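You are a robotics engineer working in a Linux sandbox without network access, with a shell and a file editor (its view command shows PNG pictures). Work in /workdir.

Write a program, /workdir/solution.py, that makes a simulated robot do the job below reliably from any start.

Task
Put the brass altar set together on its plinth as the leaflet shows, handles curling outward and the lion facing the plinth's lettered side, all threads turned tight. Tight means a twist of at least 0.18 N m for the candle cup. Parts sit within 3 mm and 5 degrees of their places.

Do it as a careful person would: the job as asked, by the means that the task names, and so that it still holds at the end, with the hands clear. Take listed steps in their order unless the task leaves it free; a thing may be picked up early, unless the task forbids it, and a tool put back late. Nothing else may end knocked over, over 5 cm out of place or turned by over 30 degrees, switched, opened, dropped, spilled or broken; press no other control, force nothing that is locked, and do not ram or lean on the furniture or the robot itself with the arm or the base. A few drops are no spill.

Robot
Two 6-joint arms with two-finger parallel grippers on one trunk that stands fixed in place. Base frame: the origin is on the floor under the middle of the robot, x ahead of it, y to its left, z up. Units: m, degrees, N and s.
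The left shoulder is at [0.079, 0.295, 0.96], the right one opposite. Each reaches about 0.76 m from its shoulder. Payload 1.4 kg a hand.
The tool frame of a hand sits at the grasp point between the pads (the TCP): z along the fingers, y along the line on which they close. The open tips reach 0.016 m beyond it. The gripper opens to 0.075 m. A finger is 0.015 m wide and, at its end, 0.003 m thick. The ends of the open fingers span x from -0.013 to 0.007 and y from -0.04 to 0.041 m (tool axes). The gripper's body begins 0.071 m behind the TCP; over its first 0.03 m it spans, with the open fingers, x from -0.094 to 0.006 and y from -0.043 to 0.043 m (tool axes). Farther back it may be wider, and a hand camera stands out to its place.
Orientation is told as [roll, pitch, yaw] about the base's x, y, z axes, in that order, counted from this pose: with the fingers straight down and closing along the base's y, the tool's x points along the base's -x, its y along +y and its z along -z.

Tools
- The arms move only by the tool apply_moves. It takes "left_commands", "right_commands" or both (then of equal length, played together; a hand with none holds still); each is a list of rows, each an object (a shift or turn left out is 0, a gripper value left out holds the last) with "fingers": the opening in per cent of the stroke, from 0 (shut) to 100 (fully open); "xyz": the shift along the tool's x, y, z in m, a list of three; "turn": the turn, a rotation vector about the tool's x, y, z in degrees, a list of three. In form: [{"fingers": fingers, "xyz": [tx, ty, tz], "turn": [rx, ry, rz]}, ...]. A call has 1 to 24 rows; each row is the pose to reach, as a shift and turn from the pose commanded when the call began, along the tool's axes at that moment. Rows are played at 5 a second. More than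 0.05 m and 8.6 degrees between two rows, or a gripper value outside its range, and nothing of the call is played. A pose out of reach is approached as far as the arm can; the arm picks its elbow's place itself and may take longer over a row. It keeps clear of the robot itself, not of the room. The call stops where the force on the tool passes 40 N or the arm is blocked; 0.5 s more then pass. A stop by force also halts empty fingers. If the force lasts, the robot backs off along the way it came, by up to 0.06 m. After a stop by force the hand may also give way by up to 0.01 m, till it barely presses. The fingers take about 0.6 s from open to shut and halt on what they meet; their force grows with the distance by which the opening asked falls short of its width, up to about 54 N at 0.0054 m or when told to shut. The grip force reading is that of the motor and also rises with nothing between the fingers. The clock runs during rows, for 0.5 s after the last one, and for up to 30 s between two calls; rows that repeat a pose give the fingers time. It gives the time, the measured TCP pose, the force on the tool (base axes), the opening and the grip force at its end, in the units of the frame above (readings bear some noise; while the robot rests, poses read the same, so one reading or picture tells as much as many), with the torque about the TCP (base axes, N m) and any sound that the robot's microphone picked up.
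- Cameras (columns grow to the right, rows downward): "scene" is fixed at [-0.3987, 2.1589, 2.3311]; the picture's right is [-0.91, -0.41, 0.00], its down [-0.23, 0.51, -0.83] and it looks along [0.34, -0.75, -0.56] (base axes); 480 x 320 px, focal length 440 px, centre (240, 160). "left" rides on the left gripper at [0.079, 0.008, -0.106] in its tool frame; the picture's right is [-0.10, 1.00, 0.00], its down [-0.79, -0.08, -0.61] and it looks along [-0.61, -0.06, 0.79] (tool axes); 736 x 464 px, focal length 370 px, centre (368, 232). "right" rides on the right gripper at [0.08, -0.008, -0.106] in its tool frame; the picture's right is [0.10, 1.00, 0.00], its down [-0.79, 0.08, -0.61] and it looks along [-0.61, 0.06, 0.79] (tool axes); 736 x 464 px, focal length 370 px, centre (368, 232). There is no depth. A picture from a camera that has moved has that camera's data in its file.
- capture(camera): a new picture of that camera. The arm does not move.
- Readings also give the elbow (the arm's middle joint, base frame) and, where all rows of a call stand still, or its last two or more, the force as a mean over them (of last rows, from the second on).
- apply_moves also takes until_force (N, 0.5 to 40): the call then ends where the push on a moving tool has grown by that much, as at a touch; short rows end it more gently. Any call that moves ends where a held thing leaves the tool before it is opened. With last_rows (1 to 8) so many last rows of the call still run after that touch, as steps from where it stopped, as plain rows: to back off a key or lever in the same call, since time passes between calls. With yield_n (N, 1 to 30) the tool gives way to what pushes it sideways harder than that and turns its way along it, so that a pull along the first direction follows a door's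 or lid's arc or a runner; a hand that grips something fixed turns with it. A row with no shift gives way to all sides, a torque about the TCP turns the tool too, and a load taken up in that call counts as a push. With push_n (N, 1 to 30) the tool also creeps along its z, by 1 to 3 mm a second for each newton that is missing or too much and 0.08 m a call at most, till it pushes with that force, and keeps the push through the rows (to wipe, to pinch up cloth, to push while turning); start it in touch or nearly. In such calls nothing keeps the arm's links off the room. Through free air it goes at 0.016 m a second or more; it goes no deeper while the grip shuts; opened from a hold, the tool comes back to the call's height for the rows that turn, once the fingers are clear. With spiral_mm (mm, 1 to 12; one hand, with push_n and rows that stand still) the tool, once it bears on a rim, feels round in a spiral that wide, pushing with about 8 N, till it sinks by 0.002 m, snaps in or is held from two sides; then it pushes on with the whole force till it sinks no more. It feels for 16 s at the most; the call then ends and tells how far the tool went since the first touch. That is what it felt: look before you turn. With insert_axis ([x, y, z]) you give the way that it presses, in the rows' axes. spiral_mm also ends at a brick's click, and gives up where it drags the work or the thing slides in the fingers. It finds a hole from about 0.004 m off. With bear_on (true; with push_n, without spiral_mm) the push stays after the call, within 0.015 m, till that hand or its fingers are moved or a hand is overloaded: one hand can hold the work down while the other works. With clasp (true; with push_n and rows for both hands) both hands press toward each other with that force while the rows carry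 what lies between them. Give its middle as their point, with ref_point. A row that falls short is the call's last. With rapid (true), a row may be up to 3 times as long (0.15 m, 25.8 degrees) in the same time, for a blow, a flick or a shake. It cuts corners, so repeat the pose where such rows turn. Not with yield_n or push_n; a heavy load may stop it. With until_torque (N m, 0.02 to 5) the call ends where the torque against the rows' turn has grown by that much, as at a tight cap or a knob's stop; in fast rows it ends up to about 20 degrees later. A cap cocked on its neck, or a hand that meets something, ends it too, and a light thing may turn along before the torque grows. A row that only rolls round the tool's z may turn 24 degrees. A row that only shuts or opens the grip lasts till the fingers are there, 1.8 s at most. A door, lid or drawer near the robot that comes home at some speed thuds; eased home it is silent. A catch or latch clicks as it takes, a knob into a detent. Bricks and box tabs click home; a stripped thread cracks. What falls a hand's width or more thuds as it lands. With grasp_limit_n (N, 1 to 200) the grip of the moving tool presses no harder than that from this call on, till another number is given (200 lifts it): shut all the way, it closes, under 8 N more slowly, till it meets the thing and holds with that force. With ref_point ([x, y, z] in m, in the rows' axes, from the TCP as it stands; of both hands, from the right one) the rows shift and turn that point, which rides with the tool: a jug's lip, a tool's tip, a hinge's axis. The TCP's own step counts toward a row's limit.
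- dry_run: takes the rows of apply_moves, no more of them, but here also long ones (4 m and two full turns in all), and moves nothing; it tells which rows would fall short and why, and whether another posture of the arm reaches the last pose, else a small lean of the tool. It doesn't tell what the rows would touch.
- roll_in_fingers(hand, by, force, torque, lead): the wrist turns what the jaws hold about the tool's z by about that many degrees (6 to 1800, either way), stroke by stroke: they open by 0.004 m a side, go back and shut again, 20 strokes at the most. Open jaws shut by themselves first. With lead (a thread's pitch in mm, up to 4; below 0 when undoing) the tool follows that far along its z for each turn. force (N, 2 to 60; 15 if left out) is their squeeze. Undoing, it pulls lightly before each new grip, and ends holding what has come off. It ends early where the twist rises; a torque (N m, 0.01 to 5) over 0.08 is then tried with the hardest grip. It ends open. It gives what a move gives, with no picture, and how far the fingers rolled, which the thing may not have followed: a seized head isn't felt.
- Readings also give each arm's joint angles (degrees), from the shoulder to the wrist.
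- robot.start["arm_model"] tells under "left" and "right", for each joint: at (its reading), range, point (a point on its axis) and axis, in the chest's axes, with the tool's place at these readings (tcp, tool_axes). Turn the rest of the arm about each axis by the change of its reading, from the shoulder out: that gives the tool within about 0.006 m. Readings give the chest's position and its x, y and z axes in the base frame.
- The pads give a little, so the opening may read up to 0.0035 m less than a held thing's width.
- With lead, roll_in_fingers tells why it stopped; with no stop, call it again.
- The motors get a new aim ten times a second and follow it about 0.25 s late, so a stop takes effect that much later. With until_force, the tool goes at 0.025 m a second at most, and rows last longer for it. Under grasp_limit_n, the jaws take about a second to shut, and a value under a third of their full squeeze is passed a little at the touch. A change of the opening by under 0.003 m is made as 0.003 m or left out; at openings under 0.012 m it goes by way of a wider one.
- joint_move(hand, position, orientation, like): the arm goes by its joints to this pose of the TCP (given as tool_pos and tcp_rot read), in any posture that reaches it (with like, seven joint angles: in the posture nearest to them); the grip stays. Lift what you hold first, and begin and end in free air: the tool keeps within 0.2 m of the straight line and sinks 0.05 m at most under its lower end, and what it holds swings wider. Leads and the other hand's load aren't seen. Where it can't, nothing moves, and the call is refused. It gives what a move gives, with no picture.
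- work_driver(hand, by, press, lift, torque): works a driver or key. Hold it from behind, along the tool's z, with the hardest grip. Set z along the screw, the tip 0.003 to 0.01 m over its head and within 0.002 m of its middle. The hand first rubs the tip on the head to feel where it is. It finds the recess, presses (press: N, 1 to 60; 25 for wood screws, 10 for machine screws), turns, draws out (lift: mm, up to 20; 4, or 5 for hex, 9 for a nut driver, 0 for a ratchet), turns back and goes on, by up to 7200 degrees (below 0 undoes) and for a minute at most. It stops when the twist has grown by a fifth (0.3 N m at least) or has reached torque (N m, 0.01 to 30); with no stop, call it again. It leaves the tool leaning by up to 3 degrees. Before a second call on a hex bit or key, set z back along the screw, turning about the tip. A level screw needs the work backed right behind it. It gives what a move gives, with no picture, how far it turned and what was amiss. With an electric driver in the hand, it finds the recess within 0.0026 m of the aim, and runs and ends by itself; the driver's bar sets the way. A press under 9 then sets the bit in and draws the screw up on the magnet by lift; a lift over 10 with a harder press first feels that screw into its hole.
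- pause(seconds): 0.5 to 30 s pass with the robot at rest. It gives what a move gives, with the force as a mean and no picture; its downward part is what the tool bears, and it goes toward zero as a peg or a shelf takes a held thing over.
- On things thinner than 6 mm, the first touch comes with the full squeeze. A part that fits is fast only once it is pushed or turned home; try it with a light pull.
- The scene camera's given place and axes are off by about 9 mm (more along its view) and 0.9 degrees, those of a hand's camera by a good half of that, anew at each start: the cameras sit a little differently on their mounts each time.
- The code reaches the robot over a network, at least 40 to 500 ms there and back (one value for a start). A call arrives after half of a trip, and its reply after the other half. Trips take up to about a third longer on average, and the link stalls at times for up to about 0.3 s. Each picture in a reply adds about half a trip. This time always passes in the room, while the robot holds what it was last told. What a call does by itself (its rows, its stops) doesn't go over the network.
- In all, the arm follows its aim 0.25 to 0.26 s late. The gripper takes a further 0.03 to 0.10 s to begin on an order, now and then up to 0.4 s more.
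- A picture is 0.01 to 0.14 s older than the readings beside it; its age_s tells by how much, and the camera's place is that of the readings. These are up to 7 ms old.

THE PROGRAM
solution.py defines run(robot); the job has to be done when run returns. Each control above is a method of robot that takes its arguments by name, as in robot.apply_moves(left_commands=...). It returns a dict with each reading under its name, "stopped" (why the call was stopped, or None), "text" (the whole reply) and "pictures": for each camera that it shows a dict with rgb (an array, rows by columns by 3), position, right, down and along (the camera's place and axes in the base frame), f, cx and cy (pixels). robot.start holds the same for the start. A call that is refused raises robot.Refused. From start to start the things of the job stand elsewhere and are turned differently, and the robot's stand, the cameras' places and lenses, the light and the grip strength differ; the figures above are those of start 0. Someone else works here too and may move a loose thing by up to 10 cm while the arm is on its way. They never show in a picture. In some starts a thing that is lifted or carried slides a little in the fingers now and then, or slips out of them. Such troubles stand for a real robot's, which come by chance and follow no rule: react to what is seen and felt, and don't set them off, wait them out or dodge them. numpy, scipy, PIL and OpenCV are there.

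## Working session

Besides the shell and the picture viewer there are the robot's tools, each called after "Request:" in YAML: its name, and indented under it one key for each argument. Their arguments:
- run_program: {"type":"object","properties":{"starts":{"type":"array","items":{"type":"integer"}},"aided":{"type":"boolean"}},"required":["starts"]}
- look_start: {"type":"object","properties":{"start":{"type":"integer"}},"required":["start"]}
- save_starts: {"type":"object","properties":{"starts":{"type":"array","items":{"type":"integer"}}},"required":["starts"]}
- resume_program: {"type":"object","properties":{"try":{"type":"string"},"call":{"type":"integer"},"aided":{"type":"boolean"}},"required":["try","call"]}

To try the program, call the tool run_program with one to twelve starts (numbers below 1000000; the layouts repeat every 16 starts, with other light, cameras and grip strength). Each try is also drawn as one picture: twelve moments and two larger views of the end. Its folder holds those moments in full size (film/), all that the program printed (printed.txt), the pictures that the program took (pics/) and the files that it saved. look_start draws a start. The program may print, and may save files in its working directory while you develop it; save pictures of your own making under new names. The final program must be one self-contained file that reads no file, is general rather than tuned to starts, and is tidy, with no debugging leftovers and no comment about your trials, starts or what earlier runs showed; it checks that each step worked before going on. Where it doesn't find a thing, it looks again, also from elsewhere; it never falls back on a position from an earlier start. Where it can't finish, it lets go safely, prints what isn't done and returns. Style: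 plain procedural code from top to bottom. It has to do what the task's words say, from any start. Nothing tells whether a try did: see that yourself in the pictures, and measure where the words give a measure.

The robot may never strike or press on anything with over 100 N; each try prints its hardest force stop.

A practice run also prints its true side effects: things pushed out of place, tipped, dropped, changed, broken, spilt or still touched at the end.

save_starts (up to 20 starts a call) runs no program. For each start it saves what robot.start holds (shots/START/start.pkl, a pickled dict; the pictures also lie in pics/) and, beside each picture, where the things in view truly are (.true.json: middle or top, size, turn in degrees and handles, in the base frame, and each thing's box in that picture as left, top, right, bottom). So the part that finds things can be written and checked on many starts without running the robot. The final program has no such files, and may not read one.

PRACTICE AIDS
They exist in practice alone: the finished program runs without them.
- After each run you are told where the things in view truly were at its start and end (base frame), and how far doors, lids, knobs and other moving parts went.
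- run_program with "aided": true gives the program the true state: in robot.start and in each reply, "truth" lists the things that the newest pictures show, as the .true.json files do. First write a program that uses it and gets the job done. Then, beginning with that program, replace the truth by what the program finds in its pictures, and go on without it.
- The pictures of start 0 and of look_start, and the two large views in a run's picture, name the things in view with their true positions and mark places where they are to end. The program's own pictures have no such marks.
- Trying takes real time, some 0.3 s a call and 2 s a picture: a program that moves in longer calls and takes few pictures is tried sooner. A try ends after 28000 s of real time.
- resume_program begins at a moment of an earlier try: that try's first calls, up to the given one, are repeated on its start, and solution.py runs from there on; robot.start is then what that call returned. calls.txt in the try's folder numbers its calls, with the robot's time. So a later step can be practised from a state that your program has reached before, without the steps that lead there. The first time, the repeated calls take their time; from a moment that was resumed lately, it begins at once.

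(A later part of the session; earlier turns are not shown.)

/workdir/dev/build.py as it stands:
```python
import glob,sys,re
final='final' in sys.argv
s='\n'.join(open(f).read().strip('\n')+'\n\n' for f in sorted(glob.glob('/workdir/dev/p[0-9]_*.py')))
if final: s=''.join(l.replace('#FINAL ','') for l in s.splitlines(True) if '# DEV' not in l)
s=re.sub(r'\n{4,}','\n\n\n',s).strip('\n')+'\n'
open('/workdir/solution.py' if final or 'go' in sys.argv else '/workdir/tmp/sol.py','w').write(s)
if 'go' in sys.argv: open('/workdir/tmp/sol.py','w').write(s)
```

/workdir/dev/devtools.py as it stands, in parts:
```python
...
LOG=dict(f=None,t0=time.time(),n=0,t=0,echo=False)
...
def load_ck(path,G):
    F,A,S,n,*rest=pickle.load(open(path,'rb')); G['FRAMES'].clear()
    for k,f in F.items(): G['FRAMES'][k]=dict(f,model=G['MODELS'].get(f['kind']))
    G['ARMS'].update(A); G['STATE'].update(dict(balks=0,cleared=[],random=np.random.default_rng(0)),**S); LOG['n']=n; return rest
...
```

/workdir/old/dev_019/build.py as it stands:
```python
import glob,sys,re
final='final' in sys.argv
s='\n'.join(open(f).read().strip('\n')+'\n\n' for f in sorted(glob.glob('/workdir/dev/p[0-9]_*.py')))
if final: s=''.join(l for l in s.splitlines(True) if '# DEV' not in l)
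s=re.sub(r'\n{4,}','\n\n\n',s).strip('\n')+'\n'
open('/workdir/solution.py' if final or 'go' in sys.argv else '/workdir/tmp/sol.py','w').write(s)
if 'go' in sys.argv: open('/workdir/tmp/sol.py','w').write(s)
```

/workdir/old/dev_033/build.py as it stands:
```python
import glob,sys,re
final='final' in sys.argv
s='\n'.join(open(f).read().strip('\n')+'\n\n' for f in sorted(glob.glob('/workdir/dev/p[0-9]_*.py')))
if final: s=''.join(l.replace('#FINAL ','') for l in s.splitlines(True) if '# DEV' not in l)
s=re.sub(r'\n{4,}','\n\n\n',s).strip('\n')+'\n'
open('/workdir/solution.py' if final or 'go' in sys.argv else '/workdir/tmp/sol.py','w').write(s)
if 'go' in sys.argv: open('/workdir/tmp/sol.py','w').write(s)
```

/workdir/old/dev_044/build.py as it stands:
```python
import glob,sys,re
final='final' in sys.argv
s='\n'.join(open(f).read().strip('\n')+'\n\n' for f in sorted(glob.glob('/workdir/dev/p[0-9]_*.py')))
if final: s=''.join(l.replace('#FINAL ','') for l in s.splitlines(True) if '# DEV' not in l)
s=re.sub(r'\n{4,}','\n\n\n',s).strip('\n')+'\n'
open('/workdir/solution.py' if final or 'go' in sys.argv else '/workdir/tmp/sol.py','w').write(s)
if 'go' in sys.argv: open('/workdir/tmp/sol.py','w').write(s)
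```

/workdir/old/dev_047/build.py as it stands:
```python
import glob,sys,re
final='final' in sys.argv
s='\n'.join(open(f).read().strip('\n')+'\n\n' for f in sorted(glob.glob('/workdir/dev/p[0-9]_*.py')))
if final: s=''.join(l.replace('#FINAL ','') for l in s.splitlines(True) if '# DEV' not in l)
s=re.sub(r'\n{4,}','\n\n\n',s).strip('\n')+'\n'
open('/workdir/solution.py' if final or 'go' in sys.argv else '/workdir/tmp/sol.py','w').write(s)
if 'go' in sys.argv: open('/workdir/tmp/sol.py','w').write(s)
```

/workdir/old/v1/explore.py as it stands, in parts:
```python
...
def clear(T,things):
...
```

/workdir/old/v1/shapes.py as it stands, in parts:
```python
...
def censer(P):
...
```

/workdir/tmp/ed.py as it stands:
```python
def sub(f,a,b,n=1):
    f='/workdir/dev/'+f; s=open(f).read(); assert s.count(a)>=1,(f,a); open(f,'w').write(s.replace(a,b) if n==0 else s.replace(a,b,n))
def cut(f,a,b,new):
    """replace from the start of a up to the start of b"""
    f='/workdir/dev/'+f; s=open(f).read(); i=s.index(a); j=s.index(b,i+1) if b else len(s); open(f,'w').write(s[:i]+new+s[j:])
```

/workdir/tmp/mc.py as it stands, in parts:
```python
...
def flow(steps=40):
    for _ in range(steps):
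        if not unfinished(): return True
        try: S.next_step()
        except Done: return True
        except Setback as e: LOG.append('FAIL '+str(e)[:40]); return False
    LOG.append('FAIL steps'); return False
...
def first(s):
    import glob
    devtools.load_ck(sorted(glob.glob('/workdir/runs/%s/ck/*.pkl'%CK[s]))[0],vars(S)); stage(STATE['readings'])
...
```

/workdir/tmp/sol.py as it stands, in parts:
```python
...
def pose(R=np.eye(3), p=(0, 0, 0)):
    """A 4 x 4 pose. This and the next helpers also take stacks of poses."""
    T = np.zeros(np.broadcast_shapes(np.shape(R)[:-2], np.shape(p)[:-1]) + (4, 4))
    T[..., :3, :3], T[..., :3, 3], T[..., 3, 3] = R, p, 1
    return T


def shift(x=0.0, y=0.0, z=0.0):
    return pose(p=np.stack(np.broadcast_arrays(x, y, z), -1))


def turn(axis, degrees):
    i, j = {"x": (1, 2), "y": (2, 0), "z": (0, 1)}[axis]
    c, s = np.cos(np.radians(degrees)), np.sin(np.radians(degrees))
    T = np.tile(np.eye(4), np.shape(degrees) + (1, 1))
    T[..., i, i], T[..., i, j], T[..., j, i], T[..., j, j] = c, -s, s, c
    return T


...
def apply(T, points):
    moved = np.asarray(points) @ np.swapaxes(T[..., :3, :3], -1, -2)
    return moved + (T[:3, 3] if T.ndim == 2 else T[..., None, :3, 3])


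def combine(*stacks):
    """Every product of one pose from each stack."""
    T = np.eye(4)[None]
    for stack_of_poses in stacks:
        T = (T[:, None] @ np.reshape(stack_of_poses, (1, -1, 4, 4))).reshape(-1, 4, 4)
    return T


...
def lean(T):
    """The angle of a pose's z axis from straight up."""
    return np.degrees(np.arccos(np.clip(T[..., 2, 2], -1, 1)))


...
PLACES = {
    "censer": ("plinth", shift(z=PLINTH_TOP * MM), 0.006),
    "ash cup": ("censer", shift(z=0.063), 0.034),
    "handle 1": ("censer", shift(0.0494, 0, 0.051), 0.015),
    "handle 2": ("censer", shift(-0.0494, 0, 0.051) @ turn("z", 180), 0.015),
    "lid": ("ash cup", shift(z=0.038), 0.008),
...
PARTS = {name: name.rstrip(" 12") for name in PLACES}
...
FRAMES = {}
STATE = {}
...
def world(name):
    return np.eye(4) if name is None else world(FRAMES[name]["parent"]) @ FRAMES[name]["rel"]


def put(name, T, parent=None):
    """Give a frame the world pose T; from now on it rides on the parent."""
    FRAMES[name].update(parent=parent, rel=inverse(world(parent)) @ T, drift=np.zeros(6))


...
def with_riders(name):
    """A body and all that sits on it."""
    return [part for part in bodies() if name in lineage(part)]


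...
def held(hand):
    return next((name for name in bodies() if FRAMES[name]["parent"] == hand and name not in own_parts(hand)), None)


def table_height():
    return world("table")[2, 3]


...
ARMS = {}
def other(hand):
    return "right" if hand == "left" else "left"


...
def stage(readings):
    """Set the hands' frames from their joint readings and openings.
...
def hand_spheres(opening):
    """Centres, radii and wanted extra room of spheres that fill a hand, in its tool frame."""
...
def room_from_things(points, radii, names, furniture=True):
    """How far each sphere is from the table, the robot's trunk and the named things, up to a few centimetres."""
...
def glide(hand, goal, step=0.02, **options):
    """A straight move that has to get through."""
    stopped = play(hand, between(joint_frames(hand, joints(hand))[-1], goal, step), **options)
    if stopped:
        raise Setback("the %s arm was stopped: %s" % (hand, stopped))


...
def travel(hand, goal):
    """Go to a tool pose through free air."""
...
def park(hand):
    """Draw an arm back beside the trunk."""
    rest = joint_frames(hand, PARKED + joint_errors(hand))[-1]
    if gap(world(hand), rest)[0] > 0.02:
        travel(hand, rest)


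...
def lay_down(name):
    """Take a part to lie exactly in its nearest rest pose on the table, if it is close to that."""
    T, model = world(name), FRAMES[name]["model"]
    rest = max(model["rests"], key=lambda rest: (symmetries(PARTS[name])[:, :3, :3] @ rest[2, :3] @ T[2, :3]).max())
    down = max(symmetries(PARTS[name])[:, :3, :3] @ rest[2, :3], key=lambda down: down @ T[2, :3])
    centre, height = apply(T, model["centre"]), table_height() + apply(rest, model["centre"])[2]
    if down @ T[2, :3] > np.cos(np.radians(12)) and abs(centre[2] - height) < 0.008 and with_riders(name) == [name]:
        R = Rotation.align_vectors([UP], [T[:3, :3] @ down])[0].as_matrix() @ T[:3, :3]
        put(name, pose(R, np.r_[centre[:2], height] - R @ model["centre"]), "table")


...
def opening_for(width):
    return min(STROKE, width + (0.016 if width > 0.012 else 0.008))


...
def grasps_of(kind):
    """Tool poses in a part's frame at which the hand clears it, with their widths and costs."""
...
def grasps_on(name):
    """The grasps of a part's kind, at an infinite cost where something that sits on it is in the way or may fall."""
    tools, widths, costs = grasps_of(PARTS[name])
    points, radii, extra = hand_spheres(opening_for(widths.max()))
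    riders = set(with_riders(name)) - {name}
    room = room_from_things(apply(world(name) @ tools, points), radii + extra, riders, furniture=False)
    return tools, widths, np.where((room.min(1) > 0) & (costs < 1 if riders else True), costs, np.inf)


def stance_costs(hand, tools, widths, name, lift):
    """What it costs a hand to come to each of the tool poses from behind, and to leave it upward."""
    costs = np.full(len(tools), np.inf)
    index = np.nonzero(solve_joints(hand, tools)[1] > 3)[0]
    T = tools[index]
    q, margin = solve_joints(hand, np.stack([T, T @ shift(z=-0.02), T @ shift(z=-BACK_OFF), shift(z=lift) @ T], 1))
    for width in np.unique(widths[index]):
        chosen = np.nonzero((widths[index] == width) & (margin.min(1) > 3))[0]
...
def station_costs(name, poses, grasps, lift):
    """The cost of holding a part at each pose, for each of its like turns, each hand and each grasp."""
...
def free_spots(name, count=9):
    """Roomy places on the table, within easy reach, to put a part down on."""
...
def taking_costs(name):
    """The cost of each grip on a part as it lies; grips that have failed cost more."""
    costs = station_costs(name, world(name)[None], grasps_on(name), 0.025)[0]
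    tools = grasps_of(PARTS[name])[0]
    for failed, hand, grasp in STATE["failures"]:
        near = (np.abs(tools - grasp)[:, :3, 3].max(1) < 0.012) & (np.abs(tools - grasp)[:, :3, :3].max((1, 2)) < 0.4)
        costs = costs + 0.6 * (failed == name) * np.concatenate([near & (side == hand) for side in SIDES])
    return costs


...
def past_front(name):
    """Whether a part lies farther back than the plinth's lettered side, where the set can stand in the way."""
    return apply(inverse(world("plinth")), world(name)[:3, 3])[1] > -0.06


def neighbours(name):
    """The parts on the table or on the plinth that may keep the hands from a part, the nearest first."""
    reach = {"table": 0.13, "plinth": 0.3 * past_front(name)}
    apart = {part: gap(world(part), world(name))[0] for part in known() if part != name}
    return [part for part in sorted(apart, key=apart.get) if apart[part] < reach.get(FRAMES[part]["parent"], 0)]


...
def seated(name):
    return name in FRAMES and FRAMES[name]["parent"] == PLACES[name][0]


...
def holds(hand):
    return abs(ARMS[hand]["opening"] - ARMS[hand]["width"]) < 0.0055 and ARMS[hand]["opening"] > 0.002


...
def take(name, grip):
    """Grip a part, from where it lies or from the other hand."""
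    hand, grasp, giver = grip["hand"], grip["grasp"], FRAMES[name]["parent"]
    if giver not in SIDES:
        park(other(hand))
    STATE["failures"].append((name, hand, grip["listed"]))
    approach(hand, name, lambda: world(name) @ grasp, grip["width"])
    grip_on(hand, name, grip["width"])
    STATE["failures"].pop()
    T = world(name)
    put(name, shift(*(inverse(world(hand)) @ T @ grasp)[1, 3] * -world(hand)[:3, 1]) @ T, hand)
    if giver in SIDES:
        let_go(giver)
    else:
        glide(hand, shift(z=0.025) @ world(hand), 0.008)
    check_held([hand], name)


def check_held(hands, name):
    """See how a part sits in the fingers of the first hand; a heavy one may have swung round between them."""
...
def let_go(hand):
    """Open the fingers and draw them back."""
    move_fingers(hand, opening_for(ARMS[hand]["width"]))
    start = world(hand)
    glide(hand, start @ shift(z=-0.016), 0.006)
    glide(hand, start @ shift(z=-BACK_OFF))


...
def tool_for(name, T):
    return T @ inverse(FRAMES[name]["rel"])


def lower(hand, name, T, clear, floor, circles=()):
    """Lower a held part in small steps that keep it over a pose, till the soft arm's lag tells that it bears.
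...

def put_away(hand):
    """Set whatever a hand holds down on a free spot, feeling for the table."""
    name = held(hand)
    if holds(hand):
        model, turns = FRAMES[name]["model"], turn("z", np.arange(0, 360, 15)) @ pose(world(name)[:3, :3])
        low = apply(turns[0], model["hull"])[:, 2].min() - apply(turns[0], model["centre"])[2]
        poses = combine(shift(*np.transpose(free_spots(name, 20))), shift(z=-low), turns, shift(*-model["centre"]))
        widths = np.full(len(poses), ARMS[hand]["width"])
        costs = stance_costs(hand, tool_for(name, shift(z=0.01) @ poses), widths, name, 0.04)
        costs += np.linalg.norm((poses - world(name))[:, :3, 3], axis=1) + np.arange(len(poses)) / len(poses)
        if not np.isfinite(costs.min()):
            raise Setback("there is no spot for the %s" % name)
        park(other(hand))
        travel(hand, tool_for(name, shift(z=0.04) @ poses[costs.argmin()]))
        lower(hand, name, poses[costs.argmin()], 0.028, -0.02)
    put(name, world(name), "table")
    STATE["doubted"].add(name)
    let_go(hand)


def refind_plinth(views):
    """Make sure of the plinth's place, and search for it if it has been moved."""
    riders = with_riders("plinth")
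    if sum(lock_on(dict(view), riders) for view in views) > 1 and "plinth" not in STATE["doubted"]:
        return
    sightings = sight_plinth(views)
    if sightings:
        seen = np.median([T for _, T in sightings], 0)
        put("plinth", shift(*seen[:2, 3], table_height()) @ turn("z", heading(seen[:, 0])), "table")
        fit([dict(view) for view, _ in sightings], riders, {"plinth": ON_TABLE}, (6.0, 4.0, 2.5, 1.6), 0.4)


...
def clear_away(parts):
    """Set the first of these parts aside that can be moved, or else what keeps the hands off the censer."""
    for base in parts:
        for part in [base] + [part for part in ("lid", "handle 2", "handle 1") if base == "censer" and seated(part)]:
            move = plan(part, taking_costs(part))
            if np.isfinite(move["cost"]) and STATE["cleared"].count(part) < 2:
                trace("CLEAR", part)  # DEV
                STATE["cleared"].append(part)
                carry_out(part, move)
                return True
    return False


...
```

```bash
cd /workdir; tail -32 runs/049_start67/trace.txt | cut -c1-330; ls runs/049_start67 | head -30; ls runs/049_start67 | wc -l; cat dev/devtools.py; cat tmp/res.sh
```

```text
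[282 468 743]   lower [-0.39 -1.09 15.5 ] -0.75 0.16 [-1.5, -0.4, 1.0]
[283 469 745]   lower [ 0.75 -0.4  11.87] -0.50 0.08 [-0.9, -0.9, 0.8]
[284 470 746]   lower [ 0.94 -0.5  11.08] 0.96 0.15 [-0.5, 0.1, -0.3]
[285 470 747]   lower [ 0.63 -0.41  8.  ] -0.60 0.15 [-2.4, -1.1, 0.7]
[286 471 748]   lower [ 1.06 -0.32  6.18] -0.12 0.16 [-1.5, -0.8, 0.3]
[287 472 749]   lower [1.02 1.17 6.26] 0.42 0.31 [0.3, -1.1, 0.1]
[288 473 750]   lower [-0.4   0.59  5.16] -0.49 0.23 [0.1, -0.5, -0.1]
[289 474 751]   lower [-0.35  0.09  3.38] -0.02 0.16 [-1.6, -0.6, -0.1]
[290 475 752]   lower [ 0.1  -0.    2.34] 0.94 0.30 [0.8, -0.6, 0.7]
[291 476 753]   lower [ 0.07 -0.39  0.34] 0.94 0.28 [-0.5, -0.2, 0.8]
[292 476 754]   lower [ 2.08 -0.29  0.11] 2.71 0.35 [-1.2, -0.3, 1.9]
[293 477 756]   lower [ 2.53  0.42 -0.63] 3.76 0.56 [-1.2, 0.0, 5.5]
[294 478 757]   lower [ 2.65  0.27 -0.9 ] 4.23 0.69 [-2.7, -1.8, 5.6]
[299 482 764]   see [1.59 1.59] candle cup 2 0.85/131 handle 1 0.96/105 plinth 0.94/116 [ 0.1   0.17 -0.02  0.01 -0.01  0.03] [ 0.68 -0.12  0.48 -0.11  0.28  0.15]
[299 482 764] CK censer
[299 482 764] MOVE censer left place 0.12 57.00 29.69 29.93
[302 489 773]   see [1.54 1.54] handle 2 0.84/34 candle cup 1 0.93/64 censer 0.84/236 ash cup 0.94/65 plinth 0.98/131 [-0.15  0.2  -0.18 -0.18  0.22  0.06] [-0.68  0.02  0.09 -0.06 -0.63 -0.01]
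[304 492 776]   see [1.53] handle 2 0.86/41 candle cup 1 0.96/70 censer 0.83/280 ash cup 0.93/66 plinth 0.98/119 [-0.11  0.27 -0.24 -0.23  0.29  0.02] [-0.72 -0.1   0.11 -0.14 -0.72 -0.1 ]
[310 498 784] grasp error [ 0.63  0.81  0.1  -0.04  0.08 -0.11]
[311 499 786] closed 55.60 57.00 60.50
[313 501 792]   see [0.63 0.73 1.4  1.42] handle 2 0.88/21 candle cup 1 0.96/75 censer 0.87/247 ash cup 0.17/62 plinth 0.97/109 [ 0.    0.21 -0.05 -0.18  0.2  -0.06] [ 8.7   0.82 16.82 -0.55 -1.    0.24]
[313 501 792] SETBACK the censer has slid in the fingers
[313 501 792] SETBACK there is no spot for the censer
[313 501 792] SETBACK there is no spot for the censer
[313 501 792] SETBACK there is no spot for the censer
[313 501 792] SETBACK there is no spot for the censer
[313 501 792] SETBACK there is no spot for the censer
[313 501 792] SETBACK there is no spot for the censer
[313 501 792] SETBACK there is no spot for the censer
[313 501 792] SETBACK there is no spot for the censer
[313 501 792] SETBACK there is no spot for the censer
[313 501 792] SETBACK there is no spot for the censer
calls.log
calls.txt
ck
film
film.png
obs
pics
printed.txt
snaps
solution.py
trace.txt
11
"""dev-only helpers"""
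import pickle, time, os, sys
import numpy as np, cv2
cv2.setNumThreads(1)
np.set_printoptions(precision=2,suppress=True,linewidth=200)
LOG=dict(f=None,t0=time.time(),n=0,t=0,echo=False)
def trace(*a):
    a=[('%.2f'%x if isinstance(x,(float,np.floating)) else x) for x in a]
    if LOG['echo']: return print('[%.1f]'%(time.time()-LOG['t0']),*a)
    if LOG['f'] is None: LOG['f']=open('trace.txt','w')
    print('[%d %.0f %.0f]'%(LOG['n'],LOG['t'],time.time()-LOG['t0']),*a,file=LOG['f'],flush=True)
class Spy:
    def __init__(s,robot): s.r=robot; s.start=robot.start; s.Refused=robot.Refused
    def __getattr__(s,k):
        def f(**kw):
            LOG['n']+=1; r=getattr(s.r,k)(**kw); LOG['t']=r.get('time',LOG['t']); LOG['last']=r
            if k!='capture' and 'left_ft_force' in r:
                if 'c' not in LOG: LOG['c']=open('calls.log','w')
                h='right' if 'right_commands' in kw or kw.get('hand')=='right' else 'left'
                print(LOG['n'],h,len(kw.get(h+'_commands',[])),*[r[h+x] for x in('_ft_force','_ft_torque','_joint angles','_opening')],(r['stopped'] or '')[:60],file=LOG['c'],flush=True)
            return r
        return f
def snap(views,focus,G):
    """overlay pictures, upright"""
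    if LOG['echo']: return
    os.makedirs('snaps',exist_ok=True); c0=time.process_time()
    for k,v in enumerate(G['each'](views)):
        im=v['rgb'][:,:,::-1].copy()
        for n in G['known']()+G['PLINTH']:
            l=G['outline'](v,n,4)
            if l:
                for u,o in zip(l['u'],l['outer']): cv2.circle(im,tuple(np.int32(u*16)),12,(255,255,0) if o else (255,0,255),-1,cv2.LINE_AA,4)
        im=im[::-1,::-1].copy(); cv2.putText(im,'%d %s'%(LOG['n'],focus),(5,455),0,0.7,(0,0,255),2)
        cv2.imwrite('snaps/%04d%s.jpg'%(LOG['n'],'abcdefghijklmnop'[k]),im)
def checkpoint(tag,G):
    if LOG['echo']: return
    os.makedirs('ck',exist_ok=True)
    F={n:{k:x for k,x in f.items() if k!='model'} for n,f in G['FRAMES'].items()}
    S={k:x for k,x in G['STATE'].items() if k not in('robot','reply')}
    pickle.dump((F,G['ARMS'],S,LOG['n']),open('ck/%04d.pkl'%LOG['n'],'wb')); trace('CK',tag)
def load_ck(path,G):
    F,A,S,n,*rest=pickle.load(open(path,'rb')); G['FRAMES'].clear()
    for k,f in F.items(): G['FRAMES'][k]=dict(f,model=G['MODELS'].get(f['kind']))
    G['ARMS'].update(A); G['STATE'].update(dict(balks=0,cleared=[],random=np.random.default_rng(0)),**S); LOG['n']=n; return rest
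def resumed(robot,G):
    if not robot.start['time']>0.5: return False
    load_ck(open('/workdir/tmp/resume.txt').read().strip(),G); G['STATE']['robot']=robot; G['take_readings'](robot.start); [a.pop('aimed',None) for a in G['ARMS'].values()]; return True
def dump(views,focus,wide,G):
    if LOG['echo']: return
    os.makedirs('obs',exist_ok=True)
    F={n:{k:x for k,x in f.items() if k!='model'} for n,f in G['FRAMES'].items()}
    S={k:x for k,x in G['STATE'].items() if k not in('robot','reply')}
    pickle.dump((F,G['ARMS'],S,LOG['n'],[(cv2.imencode('.png',v['rgb'])[1],v['hand'],v['readings']) for v in views],focus,wide),open('obs/%04d.pkl'%LOG['n'],'wb'))
def experiment(G):
    if not os.path.exists('/workdir/tmp/exp_on'): return False
    exec(open('/workdir/tmp/exp.py').read(),G); return True
# res.sh RUN CALL : prepare resume
ls /workdir/runs/$1*/ck/$(printf %04d $2).pkl > /workdir/tmp/resume.txt; cat /workdir/tmp/resume.txt; python3 /workdir/dev/build.py go
```

```bash
cd /workdir; cat tmp/mc.py; cat tmp/t45.py; ls tmp/bad
```

```text
# offline Monte Carlo of the planning logic. mc.py base S... | mc.py run KIND SEED REPS S...
import os; os.environ['OPENBLAS_NUM_THREADS']='1'
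import sys,pickle,time,importlib.util,types,copy
sys.path.insert(0,'/workdir/dev')
import numpy as np, devtools
spec=importlib.util.spec_from_file_location('S',os.environ.get('SOL','/workdir/tmp/sol.py')); S=importlib.util.module_from_spec(spec); spec.loader.exec_module(S)
globals().update({k:v for k,v in vars(S).items() if not k.startswith('__')})
devtools.LOG['echo']=True; S.trace=lambda *a:None
build_models(); LOG=[]; rng=np.random.default_rng(0)
def state(): return copy.deepcopy(({n:{k:x for k,x in f.items() if k!='model'} for n,f in FRAMES.items()},ARMS,{k:x for k,x in STATE.items() if k not in('robot','reply')}))
def load(st):
    F,A,X=copy.deepcopy(st); FRAMES.clear()
    for k,f in F.items(): FRAMES[k]=dict(f,model=MODELS.get(f['kind']))
    ARMS.update(A); STATE.update({'cleared':[],**X}); stage(STATE['readings'])
def short(n): return n.replace('candlestick ','st').replace('candle cup ','cup').replace('drip pan ','pan').replace('handle ','h')
HOOK=[None]
class Done(Exception): pass
def carry(n,m):
    if HOOK[0]: HOOK[0](n,m)
    g=m['grip']; LOG.append('%s:%s%.1f>%s'%(short(n),g['hand'][0].upper(),m['cost'],m['to'][0]))
    if m['to']=='place':
        put(n,goal_of(n)@shift(z=height_at_rest(n)),PLACES[n][0])
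    elif m['to']=='table': put(n,m['pose'],'table')
    else:
        k=m['taker']; put(n,world(k['hand'])@inverse(k['grasp']),k['hand']); ARMS[k['hand']].update(width=k['width'],opening=k['width'])
def draw(n,h,T,pull):
    LOG.append('DRAW '+short(n)); put(n,shift(*pull*rng.uniform(0.4,0.9))@world(n),'table')
def screw(n):
    if best_stroke(n)[0] is None: raise Setback('no stroke')
    STATE['tight'].add(n)
def surv(): raise Setback('survey')
S.carry_out,S.draw_nearer,S.screw_tight,S.survey=carry,draw,screw,surv
S.holds=lambda h:True
def flow(steps=40):
    for _ in range(steps):
        if not unfinished(): return True
        try: S.next_step()
        except Done: return True
        except Setback as e: LOG.append('FAIL '+str(e)[:40]); return False
    LOG.append('FAIL steps'); return False
CK={0:'048_start64',1:'048_start65',2:'048_start66',3:'048_start67',4:'047_start52',5:'047_start53',6:'047_start54',7:'047_start55',8:'048_start56',9:'048_start57',10:'048_start58',11:'048_start75',12:'048_start60',13:'048_start61',14:'048_start62',15:'048_start63'}
def first(s):
    import glob
    devtools.load_ck(sorted(glob.glob('/workdir/runs/%s/ck/*.pkl'%CK[s]))[0],vars(S)); stage(STATE['readings'])
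def free(n,T):
    k=PARTS[n]; return overlap_depth(k,T,obstacles(n))<-0.002 and inside_table(apply(T,MODELS[k]['skin'])).min()>0.003
TAG=os.environ.get('TAG','a')
if __name__=='__main__' and sys.argv[1]=='base':
    for s in map(int,sys.argv[2:]):
        first(s); LOG.clear(); sts=[]; t0=time.time()
        HOOK[0]=lambda n,m: FRAMES[n]['parent']=='table' and sts.append((n,state(),m))
        ok=flow(); print(s,ok,round(time.time()-t0),' '.join(LOG),flush=True)
        pickle.dump(sts,open('/workdir/tmp/mc_%s_%d.pkl'%(TAG,s),'wb'))
if __name__=='__main__' and sys.argv[1]=='run':
    kind,seed,reps=sys.argv[2],int(sys.argv[3]),int(sys.argv[4]); tot=bad=0
    for s in map(int,sys.argv[5:]):
        for i,(n,st,m) in enumerate(pickle.load(open('/workdir/tmp/mc_%s_%d.pkl'%(TAG,s),'rb'))):
            for r in range(reps):
                load(st); rng=np.random.default_rng([seed,s,i,r]); k=PARTS[n]; c=apply(world(n),MODELS[k]['centre']); W=world(n)
                for _ in range(300):
                    if kind=='shove': T=shift(*apply(turn('z',rng.uniform(0,360)),[rng.uniform(0.05,0.1),0,0]))@W
                    else:
                        goal=m['pose'][:3,3]; p=c[:2]+rng.uniform(0,1)**2*(goal-c)[:2]+rng.normal(0,0.06 if k=='candle cup' else 0.025,2)
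                        rests=MODELS[k]['rests']; rest=nearest_rest(n) if rng.uniform()<0.5 else rests[rng.integers(len(rests))]
                        T=shift(*p,table_height())@turn('z',rng.uniform(0,360))@rest
                    if free(n,T): break
                else: continue
                put(n,T,'table'); tot+=1
                if taking_costs(n).min()<0.8 and (kind=='shove' or lean(T)<1 and k!='handle'): continue
                LOG.clear(); t0=time.time(); c=apply(T,MODELS[k]['centre']); st1=state()
                def hook(x,m):
                    if x==n: LOG.append('%s %.1f'%(m['to'],m['cost'])); raise Done()
                HOOK[0]=hook; ok=flow(14); bad+=not ok
                if not ok: pickle.dump((n,st1),open('/workdir/tmp/bad/%s_%s_%d_%d_%d_%d.pkl'%(TAG,kind,seed,s,i,r),'wb'))
                if not ok or len(LOG)>1: print('ok ' if ok else 'BAD',s,i,r,short(n),'lean %.0f'%lean(T),c[:2].round(2),(1e3*apply(inverse(world('plinth')),c)[:2]).round(0),round(time.time()-t0),'s',' '.join(LOG),flush=True)
        print('layout',s,'bad',bad,'of',tot,flush=True)
import sys,glob; sys.path.insert(0,'tmp')
from mc import *
import mc
def go(tag,n):
    LOG.clear(); t0=time.time(); c=apply(world(n),MODELS[PARTS[n]]['centre'])
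    def hook(x,m):
        if x==n and m['to']=='place': LOG.append('%s %.1f'%(m['to'],m['cost'])); raise Done()
    HOOK[0]=hook; ok=flow(30); print(tag,ok,n,c.round(2),round(time.time()-t0),' '.join(LOG),flush=True)
if sys.argv[1]=='67':
  for ck in ('0190','0239','0392'):
    devtools.load_ck('runs/048_start67/ck/%s.pkl'%ck,vars(S)); stage(STATE['readings']); go(ck,'handle 1')
else:
  for f in sys.argv[1:]:
    n,st=pickle.load(open(f,'rb')); load(st); go(f[8:],n)
a_shove_1_13_9_0.pkl
a_shove_1_2_1_0.pkl
a_shove_1_2_1_1.pkl
a_shove_1_4_8_2.pkl
a_shove_1_5_6_2.pkl
b_slip_2_1_8_0.pkl
b_slip_2_5_6_0.pkl
```

```bash
cd /workdir; ls runs/049_start67/ck; cat runs/049_start67/printed.txt | tail -8; python3 dev/build.py; cat > tmp/t50.py <<'E'
import sys; sys.path.insert(0,'tmp')
from mc import *
devtools.load_ck('runs/049_start67/ck/0313.pkl',vars(S)); stage(STATE['readings'])
name='censer'; hand='left'
print(FRAMES[name]['parent'], FRAMES['ash cup']['parent'], FRAMES[name]['rel'], lean(world(name)))
print(free_spots(name,20))
model, turns = FRAMES[name]["model"], turn("z", np.arange(0, 360, 15)) @ pose(world(name)[:3, :3])
low = apply(turns[0], model["hull"])[:, 2].min() - apply(turns[0], model["centre"])[2]
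poses = combine(shift(*np.transpose(free_spots(name, 20))), shift(z=-low), turns, shift(*-model["centre"]))
print(poses.shape, low, poses[0])
widths = np.full(len(poses), ARMS[hand]["width"])
costs = stance_costs(hand, tool_for(name, shift(z=0.01) @ poses), widths, name, 0.04)
print(np.isfinite(costs).sum())
E
python3 tmp/t50.py
```

```text
0190.pkl
0206.pkl
0264.pkl
0299.pkl
Setback: there is no spot for the censer
Setback: there is no spot for the censer
Setback: there is no spot for the censer
Setback: there is no spot for the censer
Setback: there is no spot for the censer
Setback: there is no spot for the censer
Setback: there is no spot for the censer
Not done: censer, handle 1, handle 2, lid, candlestick 1, candlestick 2, drip pan 1, drip pan 2, candle cup 1, candle cup 2Traceback (most recent call last):
  File "/workdir/tmp/t50.py", line 3, in <module>
    devtools.load_ck('runs/049_start67/ck/0313.pkl',vars(S)); stage(STATE['readings'])
    ~~~~~~~~~~~~~~~~^^^^^^^^^^^^^^^^^^^^^^^^^^^^^^^^^^^^^^^^
  File "/workdir/dev/devtools.py", line 42, in load_ck
    F,A,S,n,*rest=pickle.load(open(path,'rb')); G['FRAMES'].clear()
                              ~~~~^^^^^^^^^^^
FileNotFoundError: [Errno 2] No such file or directory: 'runs/049_start67/ck/0313.pkl'
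```

```bash
cd /workdir; ls runs/049_start67/obs | tail -3; sed -i "s#ck/0313.pkl',vars(S)); stage(STATE\['readings'\])#obs/0313.pkl',vars(S)); stage(STATE['readings']); put('censer',world('left')@shift(0.0087,0.0008,0.0168)@FRAMES['censer']['rel'],'left')#" tmp/t50.py; python3 tmp/t50.py
```

```text
0302.pkl
0304.pkl
0313.pkl
left censer [[-0.84 -0.22 -0.5   0.05]
 [-0.26  0.97  0.    0.  ]
 [ 0.48  0.13 -0.87  0.1 ]
 [ 0.    0.    0.    1.  ]] 0.4874363264221991
[array([ 0.43, -0.45,  0.74]), array([ 0.42, -0.29,  0.74]), array([ 0.4 , -0.37,  0.74]), array([ 0.37, -0.22,  0.74]), array([ 0.37, -0.5 ,  0.74]), array([ 0.48, -0.51,  0.74]), array([ 0.54, -0.46,  0.74]), array([ 0.62, -0.45,  0.74]), array([ 0.59, -0.1 ,  0.74]), array([0.66, 0.38, 0.74]), array([0.67, 0.19, 0.74]), array([0.67, 0.27, 0.74]), array([0.67, 0.11, 0.74]), array([ 0.67, -0.05,  0.74]), array([ 0.67, -0.38,  0.74]), array([0.67, 0.03, 0.74]), array([0.66, 0.46, 0.74]), array([ 0.72, -0.3 ,  0.74]), array([ 0.67, -0.51,  0.74]), array([ 0.74, -0.11,  0.74])]
(480, 4, 4) -0.050192471328775363 [[ 0.07  1.    0.01  0.43]
 [-1.    0.07  0.   -0.45]
 [-0.   -0.01  1.    0.74]
 [ 0.    0.    0.    1.  ]]
0
```

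```bash
cd /workdir; cat > tmp/e1.py <<'E'
import sys; sys.path.insert(0,'tmp')
from ed import *
sub('p7_plan.py','''    """The grasps of a part's kind, at an infinite cost where something that sits on it is in the way or may fall."""
    tools, widths, costs = grasps_of(PARTS[name])
    points, radii, extra = hand_spheres(opening_for(widths.max()))
    riders = set(with_riders(name)) - {name}
    room = room_from_things(apply(world(name) @ tools, points), radii + extra, riders, furniture=False)
    return tools, widths, np.where((room.min(1) > 0) & (costs < 1 if riders else True), costs, np.inf)
''','''    """The grasps of a part's kind, at an infinite cost where something that sits on it is in the way or may fall.

    The ash cup and the lid are as wide as what they sit on, and would take the squeeze."""
    tools, widths, costs = grasps_of(PARTS[name])
    points, radii, extra = hand_spheres(opening_for(widths.max()))
    riders = set(with_riders(name)) - {name}
    room = room_from_things(apply(world(name) @ tools, points), radii + extra, riders, furniture=False)
    dearest = 0 if riders & {"ash cup", "lid"} else 1 if riders else np.inf
    return tools, widths, np.where((room.min(1) > 0) & (costs < dearest), costs, np.inf)


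def lift_for(name):
    """How far a part is raised once it is gripped."""
    return max(0.025, seated(name) * (PLACES[name][2] + 0.015))
''')
sub('p7_plan.py','costs = station_costs(name, world(name)[None], grasps_on(name), 0.025)[0]','costs = station_costs(name, world(name)[None], grasps_on(name), lift_for(name))[0]')
sub('p7_plan.py','''    """The parts on the table or on the plinth that may keep the hands from a part, the nearest first."""
    reach = {"table": 0.13, "plinth": 0.3 * past_front(name)}
''','''    """The parts on the table, on the plinth or on a part itself that may keep the hands from it, the nearest first."""
    reach = {"table": 0.13, "plinth": 0.3 * past_front(name), name: 0.3 * (name in ("censer", "ash cup"))}
''')
sub('p8_skills.py','''    hand, grasp, giver = grip["hand"], grip["grasp"], FRAMES[name]["parent"]
''','''    hand, grasp, giver, lift = grip["hand"], grip["grasp"], FRAMES[name]["parent"], lift_for(name)
''')
sub('p8_skills.py','''        glide(hand, shift(z=0.025) @ world(hand), 0.008)
    check_held([hand], name)
''','''        STATE["taken from"] = np.r_[apply(T, model["centre"])[:2], apply(T, model["hull"])[:, 2].min()]
        glide(hand, shift(z=lift) @ world(hand), 0.008)
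    check_held([hand], name)
''')
sub('p8_skills.py','''    T = world(name)
    put(name, shift(*(inverse''','''    T, model = world(name), FRAMES[name]["model"]
    put(name, shift(*(inverse''')
cut('p9_run.py','def put_away(hand):','def refind_plinth','''def put_away(hand):
    """Set whatever a hand holds down by feel: on a free spot, else where it was taken from, else straight below."""
    name = held(hand)
    if holds(hand):
        model, turns = FRAMES[name]["model"], turn("z", np.arange(0, 360, 15)) @ pose(world(name)[:3, :3])
        low = apply(turns[0], model["hull"])[:, 2].min() - apply(turns[0], model["centre"])[2]
        spots = free_spots(name, 20) + [STATE["taken from"]]
        poses = combine(shift(*np.transpose(spots)), shift(z=-low), turns, shift(*-model["centre"]))
        widths = np.full(len(poses), ARMS[hand]["width"])
        costs = stance_costs(hand, tool_for(name, shift(z=0.01) @ poses), widths, name, 0.04)
        costs += np.linalg.norm((poses - world(name))[:, :3, 3], axis=1) + np.arange(len(poses)) / len(poses)
        T = shift(z=table_height() - apply(world(name), model["hull"])[:, 2].min()) @ world(name)
        if np.isfinite(costs.min()):
            T = poses[costs.argmin()]
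            park(other(hand))
            travel(hand, tool_for(name, shift(z=0.04) @ T))
        lower(hand, name, T, 0.028, -0.02)
    put(name, world(name), "table")
    STATE["doubted"].add(name)
    let_go(hand)


''')
sub('p9_run.py','''    """Set the first of these parts aside that can be moved, or else what keeps the hands off the censer."""
    for base in parts:
        for part in [base] + [part for part in ("lid", "handle 2", "handle 1") if base == "censer" and seated(part)]:
''','''    """Set the first of these parts aside that can be moved, or else something that sits loosely on it."""
    for base in parts:
        loose = [part for part in ("ash cup", "lid", "handle 2", "handle 1") if part in with_riders(base)]
        for part in dict.fromkeys([base] + loose):
''')
E
python3 tmp/e1.py && python3 dev/build.py && cp tmp/sol.py tmp/sol_b.py && cat tmp/ed.py && (SOL=tmp/sol_b.py python3 tmp/t45.py 67 & SOL=tmp/sol_b.py python3 tmp/t45.py tmp/bad/a_*; wait)
```

```text
def sub(f,a,b,n=1):
    f='/workdir/dev/'+f; s=open(f).read(); assert s.count(a)>=1,(f,a); open(f,'w').write(s.replace(a,b) if n==0 else s.replace(a,b,n))
def cut(f,a,b,new):
    """replace from the start of a up to the start of b"""
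    f='/workdir/dev/'+f; s=open(f).read(); i=s.index(a); j=s.index(b,i+1) if b else len(s); open(f,'w').write(s[:i]+new+s[j:])
a_shove_1_13_9_0.pkl True candlestick 2 [0.71 0.04 0.77] 5 st1:R2.0>t st2:R4.5>t st1:R0.5>p st2:R1.5>t place 0.4
a_shove_1_2_1_0.pkl True ash cup [0.75 0.05 0.77] 5 DRAW ash cup DRAW ash cup place 1.0
a_shove_1_2_1_1.pkl True ash cup [0.72 0.01 0.77] 6 DRAW ash cup DRAW ash cup place 3.6
0190 True handle 1 [0.65 0.1  0.75] 25 ash cup:L1.4>t DRAW h1 censer:L1.0>t h1:L4.1>t censer:L0.0>p ash cup:L0.2>p h1:R2.2>o place 0.2
0239 True handle 1 [0.63 0.12 0.75] 19 ash cup:L1.4>t censer:L1.0>t h1:L4.0>t censer:L0.0>p ash cup:L0.2>p h1:R2.2>o place 0.2
a_shove_1_4_8_2.pkl True drip pan 2 [0.64 0.06 0.74] 30 lid:L1.0>t ash cup:L1.4>t censer:L1.1>t pan2:L1.7>t censer:L0.0>p ash cup:L0.2>p lid:L0.0>p place 0.3
0392 True handle 1 [0.62 0.15 0.75] 19 ash cup:L1.4>t censer:L1.0>t h1:L4.0>t censer:L0.0>p ash cup:L0.2>p h1:R2.2>o place 0.2
a_shove_1_5_6_2.pkl True candlestick 2 [0.75 0.02 0.77] 20 lid:L1.0>t ash cup:L1.4>t censer:L1.1>t st2:L2.4>t censer:L0.0>p ash cup:L0.2>p lid:L0.0>p place 0.1
```

```bash
cd /workdir; cat > tmp/t51.py <<'E'
import sys; sys.path.insert(0,'tmp')
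from mc import *
for ck in ('0264','0299'):
    devtools.load_ck('runs/049_start67/ck/%s.pkl'%ck,vars(S)); stage(STATE['readings']); LOG.clear(); t0=time.time(); ok=flow(); print(ck,ok,round(time.time()-t0),' '.join(LOG))
E
SOL=tmp/sol_b.py python3 tmp/t51.py; bash tmp/res.sh 048_start67 190
```

```text
0264 True 33 h1:L4.1>t ash cup:L1.4>t censer:L0.0>p ash cup:L0.2>p h1:L2.2>o h1:R0.2>p h2:L2.6>p lid:L0.0>p st1:R0.5>p st2:R1.5>p pan1:R0.3>p pan2:L0.3>p cup1:L1.3>t cup1:R0.2>p cup2:L0.0>p
0299 True 32 ash cup:L1.4>t censer:L0.0>p ash cup:L0.2>p h1:L2.2>o h1:R0.2>p h2:L2.6>p lid:L0.0>p st1:R0.5>p st2:R1.5>p pan1:R0.3>p pan2:L0.3>p cup1:L1.3>t cup1:R0.2>p cup2:L0.0>p
/workdir/runs/048_start67/ck/0190.pkl
```

Request:
resume_program:
  try: "048_start67"
  call: 190

```text
start 67: the program ran to its end; ended at 2124 s after 934 calls; force stops 0; side effects: none; picture: runs/050_start67/film.png
truly, at the start (base frame, m): wooden plinth middle [0.505, 0.15, 0.757], turned -90.0 degrees; brass censer middle [0.659, 0.326, 0.788], turned -81.0 degrees; copper ash cup middle [0.51, 0.418, 0.763], turned -8.0 degrees; lion lid middle [0.364, 0.343, 0.771], turned -115.0 degrees; curled handle middle [0.402, 0.211, 0.747], turned -169.0 degrees; brass candlestick middle [0.543, -0.332, 0.806], turned -116.0 degrees; drip pan middle [0.358, -0.043, 0.748], turned -135.0 degrees; curled handle middle [0.649, 0.107, 0.747], turned 111.0 degrees; brass candlestick middle [0.637, -0.192, 0.806], turned 137.0 degrees; drip pan middle [0.489, -0.153, 0.748], turned -23.0 degrees; candle cup middle [0.614, 0.208, 0.755], turned 34.0 degrees; candle cup middle [0.39, 0.057, 0.755], turned -165.0 degrees
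truly, at the end (base frame, m): wooden plinth middle [0.505, 0.15, 0.757], turned -90.0 degrees; brass censer middle [0.506, 0.15, 0.815], turned -91.0 degrees; copper ash cup middle [0.506, 0.15, 0.853], turned 132.0 degrees; lion lid middle [0.507, 0.149, 0.899], turned -92.0 degrees; curled handle middle [0.507, 0.207, 0.86], turned 89.0 degrees; brass candlestick middle [0.505, 0.02, 0.832], turned -92.0 degrees; drip pan middle [0.506, 0.28, 0.879], turned -25.0 degrees; curled handle middle [0.505, 0.095, 0.86], turned -92.0 degrees; brass candlestick middle [0.505, 0.28, 0.832], turned 178.0 degrees; drip pan middle [0.506, 0.02, 0.879], turned 19.0 degrees; candle cup middle [0.505, 0.28, 0.905], turned 54.0 degrees; candle cup middle [0.505, 0.02, 0.905], turned 166.0 degrees
Setback: the ash cup is not where it should be
Setback: the left arm was stopped on its way: stopped in row 5 (left hand): the held thing left the tool; the commanded pose is now the measured one
The altar set is put together.
```

```bash
cd /workdir; grep -E "MOVE|SETB|PLACED|SCREW|DRAW|CLEAR|stopped|forget|confirm|closed" runs/050*/trace.txt | cut -c1-170 | head -70
```

```text
[190 0 13] CLEAR ash cup
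[190 0 13] MOVE ash cup left table 1.36 58.00 24.74 25.00
[202 325 51] closed 56.40 58.00 60.10
[224 348 101] DRAW handle 1 left 40.00 [-32.13 -16.24   0.  ] [654.79 104.57 747.03]
[271 409 204]   confirm handle 1 0.95 316
[271 409 207] DRAW handle 1 left 40.00 [-32.38 -15.74   0.  ] [648.6   96.45 747.03]
[319 488 319]   confirm handle 1 0.96 356
[319 488 320] MOVE ash cup left place 0.18 58.00 35.00 34.40
[325 509 351] SETBACK the ash cup is not where it should be
[352 542 413]   confirm ash cup 0.05 389
[352 542 413] forget ash cup
[352 542 413]   confirm ash cup 0.90 143
[352 542 413] forget ash cup
[352 542 415] MOVE ash cup left place 0.31 58.00 35.00 35.01
[365 574 449] closed 55.60 58.00 59.80
[404 620 560] PLACED ash cup
[404 620 561] MOVE handle 1 left other hand 2.58 8.00 40.14 56.20
[416 646 590] closed 6.50 8.00 60.10
[430 671 636] closed 13.50 14.00 60.30
[434 674 643] MOVE handle 1 right place 0.19 14.00 58.09 60.40
[469 724 743] PLACED handle 1
[469 724 745] MOVE handle 2 left place 2.53 9.00 9.90 79.61
[481 750 775] closed 7.30 9.00 59.90
[515 793 877] PLACED handle 2
[515 793 878] MOVE lid left place 0.04 20.00 29.98 29.60
[527 821 916] closed 17.50 20.00 60.30
[555 864 1013] PLACED lid
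[555 864 1014] MOVE candlestick 1 right place 0.53 25.00 40.00 39.81
[567 888 1037] closed 24.80 25.00 59.50
[594 930 1117] PLACED candlestick 1
[594 930 1119] MOVE candlestick 2 right place 1.50 24.00 79.96 79.76
[608 959 1157] closed 23.00 24.00 60.10
[667 1038 1344] PLACED candlestick 2
[667 1038 1345] MOVE drip pan 1 right place 0.28 23.80 35.00 34.76
[679 1063 1382] closed 22.70 23.80 60.00
[716 1107 1495] PLACED drip pan 1
[716 1107 1496] MOVE drip pan 2 left place 0.27 23.80 35.15 34.71
[729 1129 1522] closed 21.60 23.80 60.50
[762 1173 1628] PLACED drip pan 2
[762 1173 1659] MOVE candle cup 1 left table 1.27 29.50 26.00 26.00
[774 1222 1709] closed 28.90 29.50 59.70
[777 1227 1719] stopped stopped in row 5 (left hand): the held thing left the tool; the comman
[777 1227 1719] SETBACK the left arm was stopped on its way: stopped in row 5 (left hand): the held thing left the tool; the commanded pose is now the measured one
[807 1262 1786]   confirm candle cup 1 0.01 128
[807 1262 1786] forget candle cup 1
[807 1262 1787]   confirm candle cup 1 0.53 46
[807 1262 1788] MOVE candle cup 1 left place 0.21 29.50 34.42 44.87
[822 1307 1841] closed 29.20 29.50 59.50
[848 1343 1917] PLACED candle cup 1
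[848 1343 1918] SCREW left 128 40.00 24
[864 1374 1961] closed 28.90 29.50 59.90
[874 1402 2028] closed 28.60 29.50 59.90
[882 1431 2123] closed 28.60 29.50 60.10
[889 1456 2194] closed 29.20 29.50 60.10
[896 1481 2262] closed 28.90 29.50 60.10
[904 1507 2327] closed 28.60 29.50 60.30
[911 1532 2394] closed 28.60 29.50 60.30
[918 1557 2467] closed 29.20 29.50 60.00
[926 1583 2547] closed 28.90 29.50 60.50
[934 1608 2618] closed 28.60 29.50 60.00
[941 1634 2695] closed 28.90 29.50 60.10
[949 1660 2771] closed 29.20 29.50 59.60
[950 1664 2788] stopped stopped in row 14 (left hand): the torque grew by the amount asked; th
[961 1678 2819] SCREWED candle cup 1 True -0.16
[961 1678 2819] MOVE candle cup 2 left place 0.00 29.50 35.00 35.26
[974 1694 2842] closed 28.90 29.50 60.30
[1001 1730 2946] PLACED candle cup 2
[1001 1730 2947] SCREW left 180 20.00 76
[1016 1763 2987] closed 28.60 29.50 59.90
[1026 1800 3077] closed 28.60 29.50 60.30
```

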